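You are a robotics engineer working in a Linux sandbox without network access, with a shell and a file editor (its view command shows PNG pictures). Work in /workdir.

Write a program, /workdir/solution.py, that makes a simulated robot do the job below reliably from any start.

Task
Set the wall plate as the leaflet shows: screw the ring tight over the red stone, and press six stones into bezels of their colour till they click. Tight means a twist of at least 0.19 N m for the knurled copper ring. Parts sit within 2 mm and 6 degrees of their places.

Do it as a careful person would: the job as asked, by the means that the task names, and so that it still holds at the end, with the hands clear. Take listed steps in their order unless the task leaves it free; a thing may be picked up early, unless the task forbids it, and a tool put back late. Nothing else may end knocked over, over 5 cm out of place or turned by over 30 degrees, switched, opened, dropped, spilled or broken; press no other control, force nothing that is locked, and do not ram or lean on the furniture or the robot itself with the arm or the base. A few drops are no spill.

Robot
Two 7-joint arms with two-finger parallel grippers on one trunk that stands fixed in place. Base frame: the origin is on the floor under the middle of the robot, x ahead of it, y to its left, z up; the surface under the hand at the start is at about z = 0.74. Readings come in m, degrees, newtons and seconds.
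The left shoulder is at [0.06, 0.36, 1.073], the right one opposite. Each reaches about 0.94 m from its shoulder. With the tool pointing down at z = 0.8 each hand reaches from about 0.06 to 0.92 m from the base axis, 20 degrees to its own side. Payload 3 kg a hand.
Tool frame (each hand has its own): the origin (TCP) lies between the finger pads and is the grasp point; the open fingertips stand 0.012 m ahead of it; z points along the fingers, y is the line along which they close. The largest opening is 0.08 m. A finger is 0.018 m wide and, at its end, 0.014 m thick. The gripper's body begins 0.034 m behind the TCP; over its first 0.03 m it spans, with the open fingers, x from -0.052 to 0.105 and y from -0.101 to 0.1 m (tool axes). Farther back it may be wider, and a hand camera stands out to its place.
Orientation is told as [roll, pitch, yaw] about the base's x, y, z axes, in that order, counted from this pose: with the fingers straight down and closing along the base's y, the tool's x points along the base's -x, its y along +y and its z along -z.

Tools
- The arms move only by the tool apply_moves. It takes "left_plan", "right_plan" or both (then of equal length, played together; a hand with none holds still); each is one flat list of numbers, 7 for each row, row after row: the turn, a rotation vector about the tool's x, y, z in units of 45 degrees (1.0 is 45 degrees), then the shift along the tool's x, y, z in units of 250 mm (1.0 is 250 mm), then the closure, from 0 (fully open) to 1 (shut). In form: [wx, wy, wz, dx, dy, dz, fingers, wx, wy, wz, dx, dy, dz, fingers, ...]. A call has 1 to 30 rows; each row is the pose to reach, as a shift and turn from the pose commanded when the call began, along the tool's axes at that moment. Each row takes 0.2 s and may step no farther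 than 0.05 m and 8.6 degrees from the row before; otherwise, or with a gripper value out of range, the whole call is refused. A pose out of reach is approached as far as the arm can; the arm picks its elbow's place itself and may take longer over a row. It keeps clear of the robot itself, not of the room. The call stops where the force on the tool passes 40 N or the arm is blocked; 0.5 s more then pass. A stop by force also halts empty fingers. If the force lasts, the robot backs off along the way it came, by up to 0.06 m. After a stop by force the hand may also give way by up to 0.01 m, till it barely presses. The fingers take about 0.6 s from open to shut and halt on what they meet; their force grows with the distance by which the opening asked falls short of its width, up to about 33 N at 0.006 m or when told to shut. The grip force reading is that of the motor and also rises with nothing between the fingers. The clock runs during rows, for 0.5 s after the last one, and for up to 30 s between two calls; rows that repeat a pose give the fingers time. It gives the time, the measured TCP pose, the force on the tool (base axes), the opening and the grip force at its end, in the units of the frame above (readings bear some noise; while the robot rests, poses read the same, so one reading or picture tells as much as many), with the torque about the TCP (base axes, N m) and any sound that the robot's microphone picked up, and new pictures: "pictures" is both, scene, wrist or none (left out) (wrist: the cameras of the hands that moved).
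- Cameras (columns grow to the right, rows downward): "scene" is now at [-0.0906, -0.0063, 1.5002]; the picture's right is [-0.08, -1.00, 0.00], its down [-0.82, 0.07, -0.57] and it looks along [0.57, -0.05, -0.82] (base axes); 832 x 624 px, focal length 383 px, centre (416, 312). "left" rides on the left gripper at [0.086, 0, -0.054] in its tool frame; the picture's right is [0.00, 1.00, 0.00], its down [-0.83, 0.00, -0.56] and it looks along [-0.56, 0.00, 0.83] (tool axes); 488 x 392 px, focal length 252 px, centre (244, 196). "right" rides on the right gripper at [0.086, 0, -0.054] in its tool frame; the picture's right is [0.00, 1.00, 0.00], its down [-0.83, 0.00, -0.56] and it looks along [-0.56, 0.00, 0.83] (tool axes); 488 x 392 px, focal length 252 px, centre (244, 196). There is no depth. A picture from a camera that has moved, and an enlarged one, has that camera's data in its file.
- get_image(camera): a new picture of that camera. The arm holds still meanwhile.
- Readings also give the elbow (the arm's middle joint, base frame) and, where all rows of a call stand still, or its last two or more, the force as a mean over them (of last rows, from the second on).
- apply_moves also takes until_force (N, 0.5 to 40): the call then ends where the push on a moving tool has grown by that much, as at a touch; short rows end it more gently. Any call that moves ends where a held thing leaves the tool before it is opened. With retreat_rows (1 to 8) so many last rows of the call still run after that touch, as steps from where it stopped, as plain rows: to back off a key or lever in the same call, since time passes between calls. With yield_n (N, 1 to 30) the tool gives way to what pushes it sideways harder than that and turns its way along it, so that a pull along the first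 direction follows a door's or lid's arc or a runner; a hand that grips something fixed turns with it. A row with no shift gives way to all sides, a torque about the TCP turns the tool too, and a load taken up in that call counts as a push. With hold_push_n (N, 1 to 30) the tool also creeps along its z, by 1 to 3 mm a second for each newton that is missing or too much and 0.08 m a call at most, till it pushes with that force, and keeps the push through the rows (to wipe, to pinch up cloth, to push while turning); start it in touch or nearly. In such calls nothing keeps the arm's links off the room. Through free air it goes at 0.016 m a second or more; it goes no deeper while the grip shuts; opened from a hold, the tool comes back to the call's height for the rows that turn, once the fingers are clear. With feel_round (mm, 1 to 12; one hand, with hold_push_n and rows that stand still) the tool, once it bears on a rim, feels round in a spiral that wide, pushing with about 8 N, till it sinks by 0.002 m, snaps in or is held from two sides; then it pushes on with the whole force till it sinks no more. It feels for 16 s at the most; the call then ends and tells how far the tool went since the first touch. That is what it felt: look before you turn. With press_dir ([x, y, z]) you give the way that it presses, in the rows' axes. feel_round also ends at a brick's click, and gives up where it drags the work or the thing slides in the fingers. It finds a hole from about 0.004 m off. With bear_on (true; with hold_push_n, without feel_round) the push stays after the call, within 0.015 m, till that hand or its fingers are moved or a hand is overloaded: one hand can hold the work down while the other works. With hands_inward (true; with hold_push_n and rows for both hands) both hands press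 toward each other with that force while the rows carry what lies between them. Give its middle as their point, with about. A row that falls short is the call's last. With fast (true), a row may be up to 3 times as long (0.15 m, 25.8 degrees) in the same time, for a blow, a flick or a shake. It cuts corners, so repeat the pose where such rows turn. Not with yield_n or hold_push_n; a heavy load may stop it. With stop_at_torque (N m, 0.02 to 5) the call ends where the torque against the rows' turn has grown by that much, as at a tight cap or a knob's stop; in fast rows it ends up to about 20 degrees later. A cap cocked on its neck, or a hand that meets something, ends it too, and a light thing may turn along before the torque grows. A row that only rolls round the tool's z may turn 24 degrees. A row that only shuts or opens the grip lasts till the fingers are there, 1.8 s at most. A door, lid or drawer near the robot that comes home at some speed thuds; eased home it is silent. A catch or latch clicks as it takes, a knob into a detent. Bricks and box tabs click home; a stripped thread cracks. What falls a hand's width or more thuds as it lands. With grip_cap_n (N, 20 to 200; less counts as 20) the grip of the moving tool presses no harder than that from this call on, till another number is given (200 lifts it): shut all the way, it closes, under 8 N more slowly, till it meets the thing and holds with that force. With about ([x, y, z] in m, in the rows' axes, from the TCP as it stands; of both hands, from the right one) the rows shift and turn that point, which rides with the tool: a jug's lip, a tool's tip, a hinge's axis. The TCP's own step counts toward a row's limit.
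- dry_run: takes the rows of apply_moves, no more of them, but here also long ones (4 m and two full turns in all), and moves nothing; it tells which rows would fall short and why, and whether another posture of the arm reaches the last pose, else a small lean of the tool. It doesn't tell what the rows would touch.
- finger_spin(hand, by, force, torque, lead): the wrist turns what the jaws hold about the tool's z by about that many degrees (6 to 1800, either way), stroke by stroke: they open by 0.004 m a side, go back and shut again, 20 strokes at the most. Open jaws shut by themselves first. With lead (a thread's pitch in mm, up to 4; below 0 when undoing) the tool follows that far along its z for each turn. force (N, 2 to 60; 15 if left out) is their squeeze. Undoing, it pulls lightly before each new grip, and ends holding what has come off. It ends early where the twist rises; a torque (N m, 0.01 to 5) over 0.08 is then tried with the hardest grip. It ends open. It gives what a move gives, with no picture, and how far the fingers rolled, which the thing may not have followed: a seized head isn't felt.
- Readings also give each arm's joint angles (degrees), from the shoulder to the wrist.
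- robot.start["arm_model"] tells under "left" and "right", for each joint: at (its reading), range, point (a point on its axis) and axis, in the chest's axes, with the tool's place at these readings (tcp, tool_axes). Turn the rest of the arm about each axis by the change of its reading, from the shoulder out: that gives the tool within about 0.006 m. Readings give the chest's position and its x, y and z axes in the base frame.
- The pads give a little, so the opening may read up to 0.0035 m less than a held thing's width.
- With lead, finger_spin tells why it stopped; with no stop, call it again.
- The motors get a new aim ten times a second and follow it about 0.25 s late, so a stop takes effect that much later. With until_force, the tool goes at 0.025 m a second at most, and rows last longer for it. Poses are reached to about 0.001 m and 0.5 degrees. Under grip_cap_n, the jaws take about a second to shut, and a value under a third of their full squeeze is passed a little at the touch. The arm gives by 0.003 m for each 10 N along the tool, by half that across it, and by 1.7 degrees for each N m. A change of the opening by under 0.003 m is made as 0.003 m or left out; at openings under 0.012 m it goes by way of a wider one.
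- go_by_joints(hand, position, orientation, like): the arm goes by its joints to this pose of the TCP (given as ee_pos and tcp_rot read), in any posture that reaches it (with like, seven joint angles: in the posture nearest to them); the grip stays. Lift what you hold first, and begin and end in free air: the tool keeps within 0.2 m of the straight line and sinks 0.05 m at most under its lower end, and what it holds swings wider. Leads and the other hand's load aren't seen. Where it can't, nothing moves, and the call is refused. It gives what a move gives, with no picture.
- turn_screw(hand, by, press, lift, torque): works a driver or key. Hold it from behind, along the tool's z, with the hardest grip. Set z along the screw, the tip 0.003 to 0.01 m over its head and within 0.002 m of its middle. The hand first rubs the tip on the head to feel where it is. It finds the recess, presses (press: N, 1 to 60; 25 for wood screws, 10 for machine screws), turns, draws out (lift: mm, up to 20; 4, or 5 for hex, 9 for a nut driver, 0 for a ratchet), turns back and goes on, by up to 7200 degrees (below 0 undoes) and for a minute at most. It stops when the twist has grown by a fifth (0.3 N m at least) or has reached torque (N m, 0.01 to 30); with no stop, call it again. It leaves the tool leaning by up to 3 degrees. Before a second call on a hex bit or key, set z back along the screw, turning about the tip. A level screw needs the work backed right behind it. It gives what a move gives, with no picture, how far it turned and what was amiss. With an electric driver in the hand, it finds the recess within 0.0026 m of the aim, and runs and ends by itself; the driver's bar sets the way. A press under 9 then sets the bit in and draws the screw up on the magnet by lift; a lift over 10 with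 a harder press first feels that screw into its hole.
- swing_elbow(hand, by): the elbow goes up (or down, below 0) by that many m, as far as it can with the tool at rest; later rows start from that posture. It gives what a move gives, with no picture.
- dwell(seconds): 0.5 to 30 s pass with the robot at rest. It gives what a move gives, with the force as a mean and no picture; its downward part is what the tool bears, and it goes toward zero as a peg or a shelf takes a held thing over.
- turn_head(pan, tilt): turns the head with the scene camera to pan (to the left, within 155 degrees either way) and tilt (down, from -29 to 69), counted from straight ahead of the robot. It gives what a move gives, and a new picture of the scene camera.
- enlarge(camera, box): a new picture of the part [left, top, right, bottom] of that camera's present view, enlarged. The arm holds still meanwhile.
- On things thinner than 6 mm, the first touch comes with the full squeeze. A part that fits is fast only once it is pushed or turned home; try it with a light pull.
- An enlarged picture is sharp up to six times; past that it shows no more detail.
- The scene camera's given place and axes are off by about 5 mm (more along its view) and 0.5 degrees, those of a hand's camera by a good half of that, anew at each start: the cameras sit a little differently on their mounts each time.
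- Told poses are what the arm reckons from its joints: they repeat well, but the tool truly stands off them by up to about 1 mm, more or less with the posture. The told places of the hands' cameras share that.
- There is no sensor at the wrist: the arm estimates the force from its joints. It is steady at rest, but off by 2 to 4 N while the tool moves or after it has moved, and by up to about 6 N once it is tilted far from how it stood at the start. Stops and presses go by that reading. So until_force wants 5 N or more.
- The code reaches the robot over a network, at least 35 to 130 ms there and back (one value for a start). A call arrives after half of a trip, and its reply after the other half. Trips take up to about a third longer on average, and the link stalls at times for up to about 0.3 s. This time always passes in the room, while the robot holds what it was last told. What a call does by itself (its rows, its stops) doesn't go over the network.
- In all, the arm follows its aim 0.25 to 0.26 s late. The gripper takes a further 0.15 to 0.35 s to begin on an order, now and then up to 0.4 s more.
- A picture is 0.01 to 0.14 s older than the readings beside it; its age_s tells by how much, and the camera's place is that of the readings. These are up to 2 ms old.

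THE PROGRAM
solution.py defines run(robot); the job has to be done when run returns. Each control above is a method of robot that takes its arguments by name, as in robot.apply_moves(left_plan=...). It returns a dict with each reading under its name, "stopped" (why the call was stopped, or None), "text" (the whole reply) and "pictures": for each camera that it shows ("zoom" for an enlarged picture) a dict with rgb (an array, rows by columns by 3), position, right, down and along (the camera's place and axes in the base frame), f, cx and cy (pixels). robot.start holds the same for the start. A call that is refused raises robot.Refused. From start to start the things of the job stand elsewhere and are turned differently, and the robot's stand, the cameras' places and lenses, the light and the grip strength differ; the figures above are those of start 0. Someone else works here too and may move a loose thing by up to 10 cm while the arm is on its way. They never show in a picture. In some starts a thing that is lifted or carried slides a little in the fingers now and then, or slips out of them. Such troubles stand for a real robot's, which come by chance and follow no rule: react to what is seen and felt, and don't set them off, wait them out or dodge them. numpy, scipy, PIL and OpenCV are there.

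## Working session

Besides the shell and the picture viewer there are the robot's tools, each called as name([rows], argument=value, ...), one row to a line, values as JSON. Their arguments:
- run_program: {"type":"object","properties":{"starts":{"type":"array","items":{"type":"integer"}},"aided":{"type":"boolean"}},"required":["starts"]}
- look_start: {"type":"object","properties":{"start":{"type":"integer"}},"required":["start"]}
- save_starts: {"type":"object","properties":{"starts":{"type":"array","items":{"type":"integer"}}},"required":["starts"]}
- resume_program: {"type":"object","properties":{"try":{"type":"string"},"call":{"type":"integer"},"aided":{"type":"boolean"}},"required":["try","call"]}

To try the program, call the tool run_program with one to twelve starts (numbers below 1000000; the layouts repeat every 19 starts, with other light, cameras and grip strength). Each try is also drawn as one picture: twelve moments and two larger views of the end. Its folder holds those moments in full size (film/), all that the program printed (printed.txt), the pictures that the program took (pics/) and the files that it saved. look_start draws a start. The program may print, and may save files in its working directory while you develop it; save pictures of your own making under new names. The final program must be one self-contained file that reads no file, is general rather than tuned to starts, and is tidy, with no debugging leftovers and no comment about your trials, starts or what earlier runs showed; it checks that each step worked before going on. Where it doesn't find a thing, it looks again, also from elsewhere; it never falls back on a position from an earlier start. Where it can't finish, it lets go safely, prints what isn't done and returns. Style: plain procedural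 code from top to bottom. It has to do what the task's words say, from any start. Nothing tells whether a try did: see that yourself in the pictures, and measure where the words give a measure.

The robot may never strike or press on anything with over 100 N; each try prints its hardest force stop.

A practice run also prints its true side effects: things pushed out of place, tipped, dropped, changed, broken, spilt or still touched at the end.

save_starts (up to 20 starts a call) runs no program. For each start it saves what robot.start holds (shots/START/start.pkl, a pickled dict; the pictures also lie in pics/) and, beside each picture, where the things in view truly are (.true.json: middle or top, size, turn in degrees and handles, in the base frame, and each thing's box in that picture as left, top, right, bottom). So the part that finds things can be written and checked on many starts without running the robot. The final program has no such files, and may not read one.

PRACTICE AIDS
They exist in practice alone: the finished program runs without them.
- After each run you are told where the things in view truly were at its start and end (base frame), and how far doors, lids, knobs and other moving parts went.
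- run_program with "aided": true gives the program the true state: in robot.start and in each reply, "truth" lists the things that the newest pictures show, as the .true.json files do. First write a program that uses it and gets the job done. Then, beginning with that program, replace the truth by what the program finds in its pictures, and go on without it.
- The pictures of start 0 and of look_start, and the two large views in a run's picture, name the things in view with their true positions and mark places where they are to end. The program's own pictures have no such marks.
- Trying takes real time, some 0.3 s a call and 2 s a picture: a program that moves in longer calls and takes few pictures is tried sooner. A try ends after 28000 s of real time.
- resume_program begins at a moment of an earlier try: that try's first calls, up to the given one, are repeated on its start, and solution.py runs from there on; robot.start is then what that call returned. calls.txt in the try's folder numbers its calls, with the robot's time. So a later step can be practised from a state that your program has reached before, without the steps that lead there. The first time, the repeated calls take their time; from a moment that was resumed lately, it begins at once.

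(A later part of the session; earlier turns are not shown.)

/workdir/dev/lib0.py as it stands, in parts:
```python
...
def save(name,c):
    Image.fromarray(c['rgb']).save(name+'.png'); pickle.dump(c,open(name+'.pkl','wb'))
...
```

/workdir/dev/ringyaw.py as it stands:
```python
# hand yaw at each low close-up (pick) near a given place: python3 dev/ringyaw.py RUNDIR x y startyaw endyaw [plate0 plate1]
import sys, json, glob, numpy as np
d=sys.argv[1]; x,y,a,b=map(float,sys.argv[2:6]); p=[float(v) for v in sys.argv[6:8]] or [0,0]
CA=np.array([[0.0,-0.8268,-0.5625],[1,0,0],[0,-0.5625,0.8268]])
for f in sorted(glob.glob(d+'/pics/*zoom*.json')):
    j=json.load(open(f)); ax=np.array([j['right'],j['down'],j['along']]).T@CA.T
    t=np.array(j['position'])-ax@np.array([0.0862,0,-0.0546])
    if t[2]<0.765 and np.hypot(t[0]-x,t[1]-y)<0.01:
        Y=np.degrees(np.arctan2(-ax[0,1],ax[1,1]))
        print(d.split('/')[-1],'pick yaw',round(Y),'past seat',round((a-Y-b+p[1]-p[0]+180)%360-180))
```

run_program(starts=[35,36,37,38,4101,77777])

```text
start 35: the program ran to its end; ended at 412 s after 339 calls; force stops 0; side effects: none; picture: runs/028_start35/film.png
truly, at the start (base frame, m): engraved wall plate middle [0.481, 0.001, 0.748], turned -93.0 degrees; large red stone middle [0.499, 0.117, 0.752], turned 101.0 degrees; teal stone middle [0.341, 0.123, 0.749], turned 66.0 degrees; blue stone middle [0.543, 0.173, 0.749], turned -168.0 degrees; green stone middle [0.372, -0.145, 0.749], turned -32.0 degrees; teal stone middle [0.293, 0.144, 0.749], turned -64.0 degrees; blue stone middle [0.383, 0.181, 0.749], turned 110.0 degrees; green stone middle [0.353, -0.051, 0.749], turned 153.0 degrees; knurled copper ring middle [0.334, 0.067, 0.746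], turned 176.0 degrees; yellow stone middle [0.485, -0.155, 0.749], turned -90.0 degrees; brown mailer right lid wing middle [0.543, 0.351, 0.741], turned to 0.0 degrees (shut 90.0, open 0.0); brown mailer right back ear middle [0.461, 0.343, 0.741], turned to 0.0 degrees (shut 90.0, open 0.0); round brass pill case middle [0.61, 0.24, 0.749], turned -90.0 degrees; brown mailer lid middle [0.542, 0.445, 0.741], turned to -0.0 degrees (shut 90.0, open 0.0); brown mailer back wall middle [0.462, 0.445, 0.741], turned to -0.0 degrees (shut 90.0, open 0.0); brown mailer right outer wall middle [0.38, 0.331, 0.741], turned to -0.0 degrees (shut 90.0, open 0.0)
truly, at the end (base frame, m): engraved wall plate middle [0.485, 0.001, 0.748], turned -92.0 degrees; large red stone middle [0.485, 0.001, 0.759], turned 61.0 degrees; teal stone middle [0.483, -0.051, 0.756], turned 71.0 degrees; blue stone middle [0.529, -0.027, 0.756], turned -158.0 degrees; green stone middle [0.531, 0.025, 0.756], turned 60.0 degrees; teal stone middle [0.487, 0.053, 0.756], turned -48.0 degrees; blue stone middle [0.441, 0.029, 0.756], turned 119.0 degrees; green stone middle [0.439, -0.023, 0.756], turned 153.0 degrees; knurled copper ring middle [0.485, 0.001, 0.753], turned 127.0 degrees; brown mailer left outer wall middle [0.38, 0.559, 0.741], turned to -0.0 degrees (shut 90.0, open 0.0); brown mailer left wall top middle [0.38, 0.593, 0.741], turned to -0.0 degrees (shut 90.0, open 0.0); polishing caddy middle [0.42, -0.447, 0.758], turned -90.0 degrees; brown mailer left inner wall middle [0.38, 0.626, 0.741], turned to -0.0 degrees (shut 90.0, open 0.0); brown mailer front wall middle [0.298, 0.445, 0.741], turned to 0.0 degrees (shut 90.0, open 0.0); brown mailer middle [0.38, 0.445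, 0.741], turned -90.0 degrees; brown mailer left back ear middle [0.461, 0.547, 0.741], turned to 0.0 degrees (shut 90.0, open 0.0)
truly, parts that move: brown mailer right lid wing turns from 90 (shut) to 0 (open) degrees: 0 at the start, 0 to 0 on the way, 0 at the end; brown mailer right back ear turns from 90 (shut) to 0 (open) degrees: 0 at the start, 0 to 0 on the way, 0 at the end; brown mailer lid turns from 90 (shut) to 0 (open) degrees: -0 at the start, -0 to -0 on the way, -0 at the end; brown mailer back wall turns from 90 (shut) to 0 (open) degrees: -0 at the start, -0 to -0 on the way, -0 at the end; brown mailer right outer wall turns from 90 (shut) to 0 (open) degrees: -0 at the start, -0 to -0 on the way, -0 at the end; brown mailer right wall top turns from 90 (shut) to 0 (open) degrees: -0 at the start, -0 to -0 on the way, -0 at the end; brown mailer right inner wall turns from 90 (shut) to 0 (open) degrees: -0 at the start, -0 to -0 on the way, -0 at the end; brown mailer left front ear turns from 90 (shut) to 0 (open) degrees: -0 at the start, -0 to -0 on the way, -0 at the end
The ring bears a twist of 0.47 N m.
Trouble: the teal part slid between the fingers.
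Trouble: the green part slid between the fingers.
Done.

start 36: the program ran to its end; ended at 375 s after 301 calls; force stops 0; side effects: none; picture: runs/028_start36/film.png
truly, at the start (base frame, m): engraved wall plate middle [0.494, -0.017, 0.748], turned -164.0 degrees; large red stone middle [0.437, 0.181, 0.752], turned 102.0 degrees; teal stone middle [0.347, 0.158, 0.749], turned 0.0 degrees; blue stone middle [0.342, -0.169, 0.749], turned -135.0 degrees; green stone middle [0.314, 0.11, 0.749], turned 41.0 degrees; teal stone middle [0.365, -0.01, 0.749], turned 49.0 degrees; blue stone middle [0.27, 0.133, 0.749], turned -1.0 degrees; green stone middle [0.486, 0.138, 0.749], turned 28.0 degrees; knurled copper ring middle [0.276, 0.198, 0.746], turned 3.0 degrees; wall plate leaflet middle [0.726, -0.01, 0.873], turned -92.0 degrees; white stone middle [0.555, 0.115, 0.749], turned -90.0 degrees; yellow stone middle [0.485, -0.155, 0.749], turned -90.0 degrees; brown mailer right outer wall middle [0.38, 0.331, 0.741], turned to -0.0 degrees (shut 90.0, open 0.0); brown mailer right wall top middle [0.38, 0.297, 0.741], turned to -0.0 degrees (shut 90.0, open 0.0); brown mailer right back ear middle [0.461, 0.343, 0.741], turned to 0.0 degrees (shut 90.0, open 0.0); brown mailer right inner wall middle [0.38, 0.264, 0.741], turned to -0.0 degrees (shut 90.0, open 0.0)
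truly, at the end (base frame, m): engraved wall plate middle [0.493, -0.017, 0.748], turned -164.0 degrees; large red stone middle [0.493, -0.017, 0.759], turned 92.0 degrees; teal stone middle [0.543, -0.003, 0.756], turned 30.0 degrees; blue stone middle [0.505, 0.033, 0.756], turned -5.0 degrees; green stone middle [0.53, -0.053, 0.756], turned 2.0 degrees; teal stone middle [0.443, -0.032, 0.756], turned 49.0 degrees; blue stone middle [0.481, -0.068, 0.756], turned 19.0 degrees; green stone middle [0.455, 0.019, 0.756], turned -41.0 degrees; knurled copper ring middle [0.493, -0.017, 0.753], turned -14.0 degrees; brown mailer left front ear middle [0.299, 0.547, 0.741], turned to -0.0 degrees (shut 90.0, open 0.0); brown mailer left outer wall middle [0.38, 0.559, 0.741], turned to -0.0 degrees (shut 90.0, open 0.0); brown mailer left wall top middle [0.38, 0.593, 0.741], turned to -0.0 degrees (shut 90.0, open 0.0); polishing caddy middle [0.42, -0.447, 0.758], turned -90.0 degrees; brown mailer left inner wall middle [0.38, 0.626, 0.741], turned to -0.0 degrees (shut 90.0, open 0.0); brown mailer front wall middle [0.298, 0.445, 0.741], turned to 0.0 degrees (shut 90.0, open 0.0); brown mailer middle [0.38, 0.445, 0.741], turned -90.0 degrees
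truly, parts that move: brown mailer right outer wall turns from 90 (shut) to 0 (open) degrees: -0 at the start, -0 to -0 on the way, -0 at the end; brown mailer right wall top turns from 90 (shut) to 0 (open) degrees: -0 at the start, -0 to -0 on the way, -0 at the end; brown mailer right back ear turns from 90 (shut) to 0 (open) degrees: 0 at the start, 0 to 0 on the way, 0 at the end; brown mailer right inner wall turns from 90 (shut) to 0 (open) degrees: -0 at the start, -0 to -0 on the way, -0 at the end; brown mailer left front ear turns from 90 (shut) to 0 (open) degrees: -0 at the start, -0 to -0 on the way, -0 at the end; brown mailer left outer wall turns from 90 (shut) to 0 (open) degrees: -0 at the start, -0 to -0 on the way, -0 at the end; brown mailer left wall top turns from 90 (shut) to 0 (open) degrees: -0 at the start, -0 to -0 on the way, -0 at the end; brown mailer left inner wall turns from 90 (shut) to 0 (open) degrees: -0 at the start, -0 to -0 on the way, -0 at the end
The ring bears a twist of 0.37 N m.
Done.

start 37: the program ran to its end; ended at 352 s after 309 calls; force stops 0; side effects: none; picture: runs/028_start37/film.png
truly, at the start (base frame, m): engraved wall plate middle [0.465, -0.088, 0.748], turned -99.0 degrees; large red stone middle [0.391, -0.224, 0.752], turned 154.0 degrees; teal stone middle [0.476, 0.037, 0.749], turned -128.0 degrees; blue stone middle [0.319, 0.015, 0.749], turned 6.0 degrees; green stone middle [0.347, -0.053, 0.749], turned -179.0 degrees; teal stone middle [0.407, 0.046, 0.749], turned 17.0 degrees; blue stone middle [0.34, -0.168, 0.749], turned -67.0 degrees; green stone middle [0.511, -0.249, 0.749], turned -25.0 degrees; knurled copper ring middle [0.413, 0.115, 0.746],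 turned 178.0 degrees; polish flask middle [0.625, -0.367, 0.787], turned -90.0 degrees; rouge stick middle [0.625, -0.447, 0.775], turned -90.0 degrees; round brass pill case middle [0.61, 0.19, 0.749], turned -90.0 degrees; white stone middle [0.555, 0.065, 0.749], turned -90.0 degrees; yellow stone middle [0.485, -0.205, 0.749], turned -90.0 degrees; brown mailer right lid wing middle [0.542, 0.301, 0.741], turned to 0.0 degrees (shut 90.0, open 0.0); brown mailer right back ear middle [0.46, 0.293, 0.741], turned to 0.0 degrees (shut 90.0, open 0.0)
truly, at the end (base frame, m): engraved wall plate middle [0.465, -0.088, 0.748], turned -98.0 degrees; large red stone middle [0.465, -0.088, 0.759], turned -126.0 degrees; teal stone middle [0.458, -0.139, 0.756], turned -83.0 degrees; blue stone middle [0.424, -0.055, 0.756], turned 1.0 degrees; green stone middle [0.417, -0.107, 0.756], turned -179.0 degrees; teal stone middle [0.473, -0.036, 0.756], turned 63.0 degrees; blue stone middle [0.506, -0.12, 0.756], turned -31.0 degrees; green stone middle [0.513, -0.069, 0.756], turned 65.0 degrees; knurled copper ring middle [0.465, -0.088, 0.753], turned 161.0 degrees; polishing caddy middle [0.42, -0.497, 0.758], turned -90.0 degrees; brown mailer left inner wall middle [0.38, 0.576, 0.741], turned to -0.0 degrees (shut 90.0, open 0.0); brown mailer left wall top middle [0.38, 0.543, 0.741], turned to -0.0 degrees (shut 90.0, open 0.0); brown mailer left outer wall middle [0.38, 0.509, 0.741], turned to -0.0 degrees (shut 90.0, open 0.0); brown mailer left back ear middle [0.46, 0.498, 0.741], turned to 0.0 degrees (shut 90.0, open 0.0); brown mailer front wall middle [0.298, 0.395, 0.741], turned to 0.0 degrees (shut 90.0, open 0.0); brown mailer middle [0.38, 0.395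, 0.741], turned -90.0 degrees
truly, parts that move: brown mailer right lid wing turns from 90 (shut) to 0 (open) degrees: 0 at the start, 0 to 0 on the way, 0 at the end; brown mailer right back ear turns from 90 (shut) to 0 (open) degrees: 0 at the start, 0 to 0 on the way, 0 at the end; brown mailer right inner wall turns from 90 (shut) to 0 (open) degrees: -0 at the start, -0 to -0 on the way, -0 at the end; brown mailer right wall top turns from 90 (shut) to 0 (open) degrees: -0 at the start, -0 to -0 on the way, -0 at the end; brown mailer left inner wall turns from 90 (shut) to 0 (open) degrees: -0 at the start, -0 to -0 on the way, -0 at the end; brown mailer left wall top turns from 90 (shut) to 0 (open) degrees: -0 at the start, -0 to -0 on the way, -0 at the end; brown mailer left front ear turns from 90 (shut) to 0 (open) degrees: -0 at the start, -0 to -0 on the way, -0 at the end; brown mailer left outer wall turns from 90 (shut) to 0 (open) degrees: -0 at the start, -0 to -0 on the way, -0 at the end
The ring bears a twist of 0.45 N m.
Done.

start 38: the program ran to its end; ended at 348 s after 288 calls; force stops 0; side effects: none; picture: runs/028_start38/film.png
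truly, at the start (base frame, m): engraved wall plate middle [0.511, -0.102, 0.748], turned -84.0 degrees; large red stone middle [0.372, 0.069, 0.752], turned 44.0 degrees; teal stone middle [0.287, -0.076, 0.749], turned -89.0 degrees; blue stone middle [0.389, -0.123, 0.749], turned 11.0 degrees; green stone middle [0.55, 0.125, 0.749], turned -24.0 degrees; teal stone middle [0.385, -0.18, 0.749], turned 104.0 degrees; blue stone middle [0.464, 0.066, 0.749], turned 170.0 degrees; green stone middle [0.436, -0.286, 0.749], turned 160.0 degrees; knurled copper ring middle [0.378, -0.007, 0.746], turned -168.0 degrees; yellow stone middle [0.485, -0.255, 0.749], turned -90.0 degrees; brown mailer right lid wing middle [0.542, 0.251, 0.741], turned to 0.0 degrees (shut 90.0, open 0.0); round brass pill case middle [0.61, 0.14, 0.749], turned -90.0 degrees; polish flask middle [0.625, -0.417, 0.787], turned -90.0 degrees; brown mailer right back ear middle [0.46, 0.243, 0.741], turned to 0.0 degrees (shut 90.0, open 0.0); brown mailer lid middle [0.542, 0.345, 0.741], turned to -0.0 degrees (shut 90.0, open 0.0); brown mailer tuck flap middle [0.619, 0.345, 0.741], turned to -0.0 degrees (shut 90.0, open 0.0)
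truly, at the end (base frame, m): engraved wall plate middle [0.521, -0.157, 0.748], turned -84.0 degrees; large red stone middle [0.521, -0.157, 0.759], turned 73.0 degrees; teal stone middle [0.526, -0.209, 0.756], turned -139.0 degrees; blue stone middle [0.568, -0.179, 0.756], turned 12.0 degrees; green stone middle [0.479, -0.187, 0.756], turned -4.0 degrees; teal stone middle [0.516, -0.105, 0.756], turned 54.0 degrees; blue stone middle [0.474, -0.136, 0.756], turned 170.0 degrees; green stone middle [0.563, -0.127, 0.756], turned -110.0 degrees; knurled copper ring middle [0.521, -0.157, 0.753], turned 178.0 degrees; polishing caddy middle [0.42, -0.547, 0.758], turned -90.0 degrees; brown mailer left inner wall middle [0.38, 0.526, 0.741], turned to -0.0 degrees (shut 90.0, open 0.0); brown mailer left wall top middle [0.38, 0.493, 0.741], turned to -0.0 degrees (shut 90.0, open 0.0); brown mailer left front ear middle [0.299, 0.448, 0.741], turned to -0.0 degrees (shut 90.0, open 0.0); brown mailer left outer wall middle [0.38, 0.459, 0.741], turned to -0.0 degrees (shut 90.0, open 0.0); brown mailer left back ear middle [0.46, 0.448, 0.741], turned to 0.0 degrees (shut 90.0, open 0.0); brown mailer front wall middle [0.298, 0.345, 0.741], turned to 0.0 degrees (shut 90.0, open 0.0)
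truly, parts that move: brown mailer right lid wing turns from 90 (shut) to 0 (open) degrees: 0 at the start, 0 to 0 on the way, 0 at the end; brown mailer right back ear turns from 90 (shut) to 0 (open) degrees: 0 at the start, 0 to 0 on the way, 0 at the end; brown mailer lid turns from 90 (shut) to 0 (open) degrees: -0 at the start, -0 to -0 on the way, -0 at the end; brown mailer tuck flap turns from 90 (shut) to 0 (open) degrees: -0 at the start, -0 to -0 on the way, -0 at the end; brown mailer right outer wall turns from 90 (shut) to 0 (open) degrees: -0 at the start, -0 to -0 on the way, -0 at the end; brown mailer right wall top turns from 90 (shut) to 0 (open) degrees: -0 at the start, -0 to -0 on the way, -0 at the end; brown mailer back wall turns from 90 (shut) to 0 (open) degrees: -0 at the start, -0 to -0 on the way, -0 at the end; brown mailer left inner wall turns from 90 (shut) to 0 (open) degrees: -0 at the start, -0 to -0 on the way, -0 at the end
The ring bears a twist of 0.29 N m.
Done.

start 4101: the program ran to its end; ended at 421 s after 356 calls; force stops 0; side effects: none; picture: runs/028_start4101/film.png
truly, at the start (base frame, m): engraved wall plate middle [0.481, 0.001, 0.748], turned -93.0 degrees; large red stone middle [0.499, 0.117, 0.752], turned 101.0 degrees; teal stone middle [0.341, 0.123, 0.749], turned 66.0 degrees; blue stone middle [0.543, 0.173, 0.749], turned -168.0 degrees; green stone middle [0.372, -0.145, 0.749], turned -32.0 degrees; teal stone middle [0.293, 0.144, 0.749], turned -64.0 degrees; blue stone middle [0.383, 0.181, 0.749], turned 110.0 degrees; green stone middle [0.353, -0.051, 0.749], turned 153.0 degrees; knurled copper ring middle [0.334, 0.067, 0.746], turned 176.0 degrees; yellow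 stone middle [0.485, -0.155, 0.749], turned -90.0 degrees; wall plate leaflet middle [0.727, -0.013, 0.873], turned -89.0 degrees; polish flask middle [0.625, -0.317, 0.787], turned -90.0 degrees; brown mailer right lid wing middle [0.543, 0.351, 0.741], turned to 0.0 degrees (shut 90.0, open 0.0); round brass pill case middle [0.61, 0.24, 0.749], turned -90.0 degrees; brown mailer right back ear middle [0.461, 0.343, 0.741], turned to 0.0 degrees (shut 90.0, open 0.0); rouge stick middle [0.625, -0.397, 0.775], turned -90.0 degrees
truly, at the end (base frame, m): engraved wall plate middle [0.482, 0.001, 0.748], turned -93.0 degrees; large red stone middle [0.482, 0.001, 0.759], turned 60.0 degrees; teal stone middle [0.484, 0.053, 0.756], turned 80.0 degrees; blue stone middle [0.438, 0.029, 0.756], turned -157.0 degrees; green stone middle [0.435, -0.023, 0.756], turned 58.0 degrees; teal stone middle [0.479, -0.051, 0.756], turned 61.0 degrees; blue stone middle [0.525, -0.027, 0.756], turned 120.0 degrees; green stone middle [0.528, 0.025, 0.756], turned 156.0 degrees; knurled copper ring middle [0.482, 0.001, 0.753], turned 141.0 degrees; brown mailer left outer wall middle [0.38, 0.559, 0.741], turned to -0.0 degrees (shut 90.0, open 0.0); brown mailer left wall top middle [0.38, 0.593, 0.741], turned to -0.0 degrees (shut 90.0, open 0.0); brown mailer left inner wall middle [0.38, 0.626, 0.741], turned to -0.0 degrees (shut 90.0, open 0.0); polishing caddy middle [0.42, -0.447, 0.758], turned -90.0 degrees; brown mailer front wall middle [0.298, 0.445, 0.741], turned to 0.0 degrees (shut 90.0, open 0.0); brown mailer middle [0.38, 0.445, 0.741], turned -90.0 degrees; brown mailer left back ear middle [0.461, 0.547, 0.741], turned to 0.0 degrees (shut 90.0, open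 0.0)
truly, parts that move: brown mailer right lid wing turns from 90 (shut) to 0 (open) degrees: 0 at the start, 0 to 0 on the way, 0 at the end; brown mailer right back ear turns from 90 (shut) to 0 (open) degrees: 0 at the start, 0 to 0 on the way, 0 at the end; brown mailer right wall top turns from 90 (shut) to 0 (open) degrees: -0 at the start, -0 to -0 on the way, -0 at the end; brown mailer right inner wall turns from 90 (shut) to 0 (open) degrees: -0 at the start, -0 to -0 on the way, -0 at the end; brown mailer left front ear turns from 90 (shut) to 0 (open) degrees: -0 at the start, -0 to -0 on the way, -0 at the end; brown mailer left outer wall turns from 90 (shut) to 0 (open) degrees: -0 at the start, -0 to -0 on the way, -0 at the end; brown mailer left wall top turns from 90 (shut) to 0 (open) degrees: -0 at the start, -0 to -0 on the way, -0 at the end; brown mailer left inner wall turns from 90 (shut) to 0 (open) degrees: -0 at the start, -0 to -0 on the way, -0 at the end
Trouble: the ring part slipped.
The ring bears a twist of 0.43 N m.
Trouble: the green part was missed.
Trouble: the green part slid between the fingers.
Done.

start 77777: the program ran to its end; ended at 333 s after 285 calls; force stops 0; side effects: none; picture: runs/028_start77777/film.png
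truly, at the start (base frame, m): engraved wall plate middle [0.462, -0.037, 0.748], turned 178.0 degrees; large red stone middle [0.365, -0.191, 0.752], turned -5.0 degrees; teal stone middle [0.466, -0.192, 0.749], turned 80.0 degrees; blue stone middle [0.422, 0.084, 0.749], turned 0.0 degrees; green stone middle [0.343, 0.109, 0.749], turned -10.0 degrees; teal stone middle [0.296, 0.113, 0.749], turned -138.0 degrees; blue stone middle [0.309, -0.023, 0.749], turned 25.0 degrees; green stone middle [0.473, 0.076, 0.749], turned 57.0 degrees; knurled copper ring middle [0.54, 0.167, 0.746], turned -89.0 degrees; round brass pill case middle [0.61, 0.24, 0.749], turned -90.0 degrees; brown mailer right lid wing middle [0.543, 0.351, 0.741], turned to 0.0 degrees (shut 90.0, open 0.0); mailer leaflet middle [0.794, 0.485, 0.873], turned -90.0 degrees; brown mailer tuck flap middle [0.619, 0.445, 0.741], turned to -0.0 degrees (shut 90.0, open 0.0); polish flask middle [0.625, -0.317, 0.787], turned -90.0 degrees; yellow stone middle [0.485, -0.155, 0.749], turned -90.0 degrees; brown mailer lid middle [0.542, 0.445, 0.741], turned to -0.0 degrees (shut 90.0, open 0.0)
truly, at the end (base frame, m): engraved wall plate middle [0.462, -0.037, 0.748], turned 178.0 degrees; large red stone middle [0.463, -0.037, 0.759], turned 65.0 degrees; teal stone middle [0.41, -0.035, 0.756], turned 150.0 degrees; blue stone middle [0.435, -0.081, 0.756], turned 25.0 degrees; green stone middle [0.438, 0.009, 0.756], turned -40.0 degrees; teal stone middle [0.514, -0.038, 0.756], turned -117.0 degrees; blue stone middle [0.49, 0.008, 0.756], turned 69.0 degrees; green stone middle [0.487, -0.083, 0.756], turned -13.0 degrees; knurled copper ring middle [0.462, -0.037, 0.753], turned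 -90.0 degrees; brown mailer left outer wall middle [0.38, 0.559, 0.741], turned to -0.0 degrees (shut 90.0, open 0.0); brown mailer left wall top middle [0.38, 0.593, 0.741], turned to -0.0 degrees (shut 90.0, open 0.0); brown mailer left inner wall middle [0.38, 0.626, 0.741], turned to -0.0 degrees (shut 90.0, open 0.0); polishing caddy middle [0.42, -0.447, 0.758], turned -90.0 degrees; brown mailer front wall middle [0.298, 0.445, 0.741], turned to 0.0 degrees (shut 90.0, open 0.0); brown mailer middle [0.38, 0.445, 0.741], turned -90.0 degrees; brown mailer left back ear middle [0.461, 0.547, 0.741], turned to 0.0 degrees (shut 90.0, open 0.0)
truly, parts that move: brown mailer right lid wing turns from 90 (shut) to 0 (open) degrees: 0 at the start, 0 to 0 on the way, 0 at the end; brown mailer tuck flap turns from 90 (shut) to 0 (open) degrees: -0 at the start, -0 to -0 on the way, -0 at the end; brown mailer lid turns from 90 (shut) to 0 (open) degrees: -0 at the start, -0 to -0 on the way, -0 at the end; brown mailer right back ear turns from 90 (shut) to 0 (open) degrees: 0 at the start, 0 to 0 on the way, 0 at the end; brown mailer right wall top turns from 90 (shut) to 0 (open) degrees: -0 at the start, -0 to -0 on the way, -0 at the end; brown mailer right inner wall turns from 90 (shut) to 0 (open) degrees: -0 at the start, -0 to -0 on the way, -0 at the end; brown mailer right outer wall turns from 90 (shut) to 0 (open) degrees: -0 at the start, -0 to -0 on the way, -0 at the end; brown mailer back wall turns from 90 (shut) to 0 (open) degrees: -0 at the start, -0 to -0 on the way, -0 at the end
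The ring bears a twist of 0.54 N m.
Done.
```

```bash
cd /workdir && R="python3 dev/ringyaw.py"; $R runs/028_start35 0.334 0.067 176 127 -93 -92; $R runs/028_start36 0.276 0.198 3 -14; $R runs/028_start37 0.413 0.115 178 161 -99 -98; $R runs/028_start38 0.378 -0.007 -168 178; $R runs/028_start4101 0.334 0.067 176 141; $R runs/028_start77777 0.54 0.167 -89 -90; cmp solution.py dev/final_v1.py && echo same; for s in 028_start4101 028_start38 027_start30; do ls runs/$s/pics/*right.png | tail -1; done
python3 - <<'EOF'
import glob, json, numpy as np
from PIL import Image
ims=[]
for d in sorted(glob.glob('/workdir/runs/02[78]_*')):
    f=sorted(glob.glob(d+'/pics/*_right.png')+glob.glob(d+'/pics/*_left.png'))[-1]
    ims.append(Image.open(f).convert('RGB').resize((366,294)))
W=Image.new('RGB',(366*4,294*3))
for k,i in enumerate(ims): W.paste(i,(366*(k%4),294*(k//4)))
W.save('/workdir/v/ends.png')
EOF
```

```text
028_start35 pick yaw 30 past seat 20
028_start36 pick yaw 0 past seat 17
028_start37 pick yaw 0 past seat 18
028_start38 pick yaw 0 past seat 14
028_start4101 pick yaw 30 past seat 5
028_start4101 pick yaw 20 past seat 15
028_start77777 pick yaw -20 past seat 21
same
runs/028_start4101/pics/393_right.png
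runs/028_start38/pics/321_right.png
runs/027_start30/pics/328_right.png
```

View /workdir/v/ends.png

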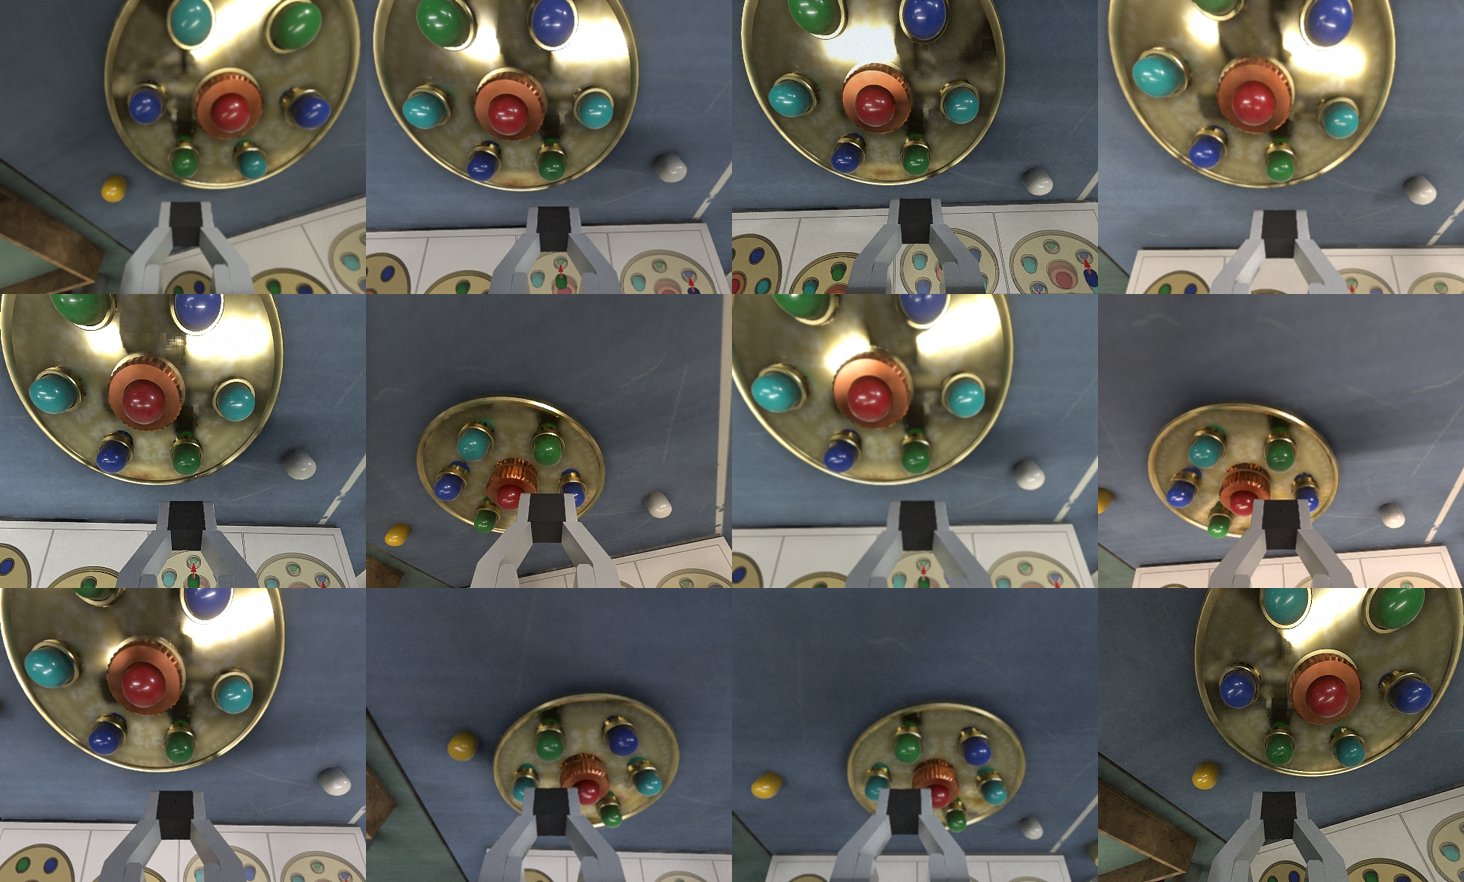

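```bash
cd /workdir && cmp solution.py dev/final_v1.py && echo same && python3 -m py_compile solution.py && wc -l solution.py && grep -nE "open\(|imread|imwrite|pickle|truth|np\.load|np\.save" solution.py; ls
```

```text
same
1158 solution.py
__pycache__
dev
dev_old
dev_old2
dev_old3
pics
runs
shots
solution.py
start0
v
```

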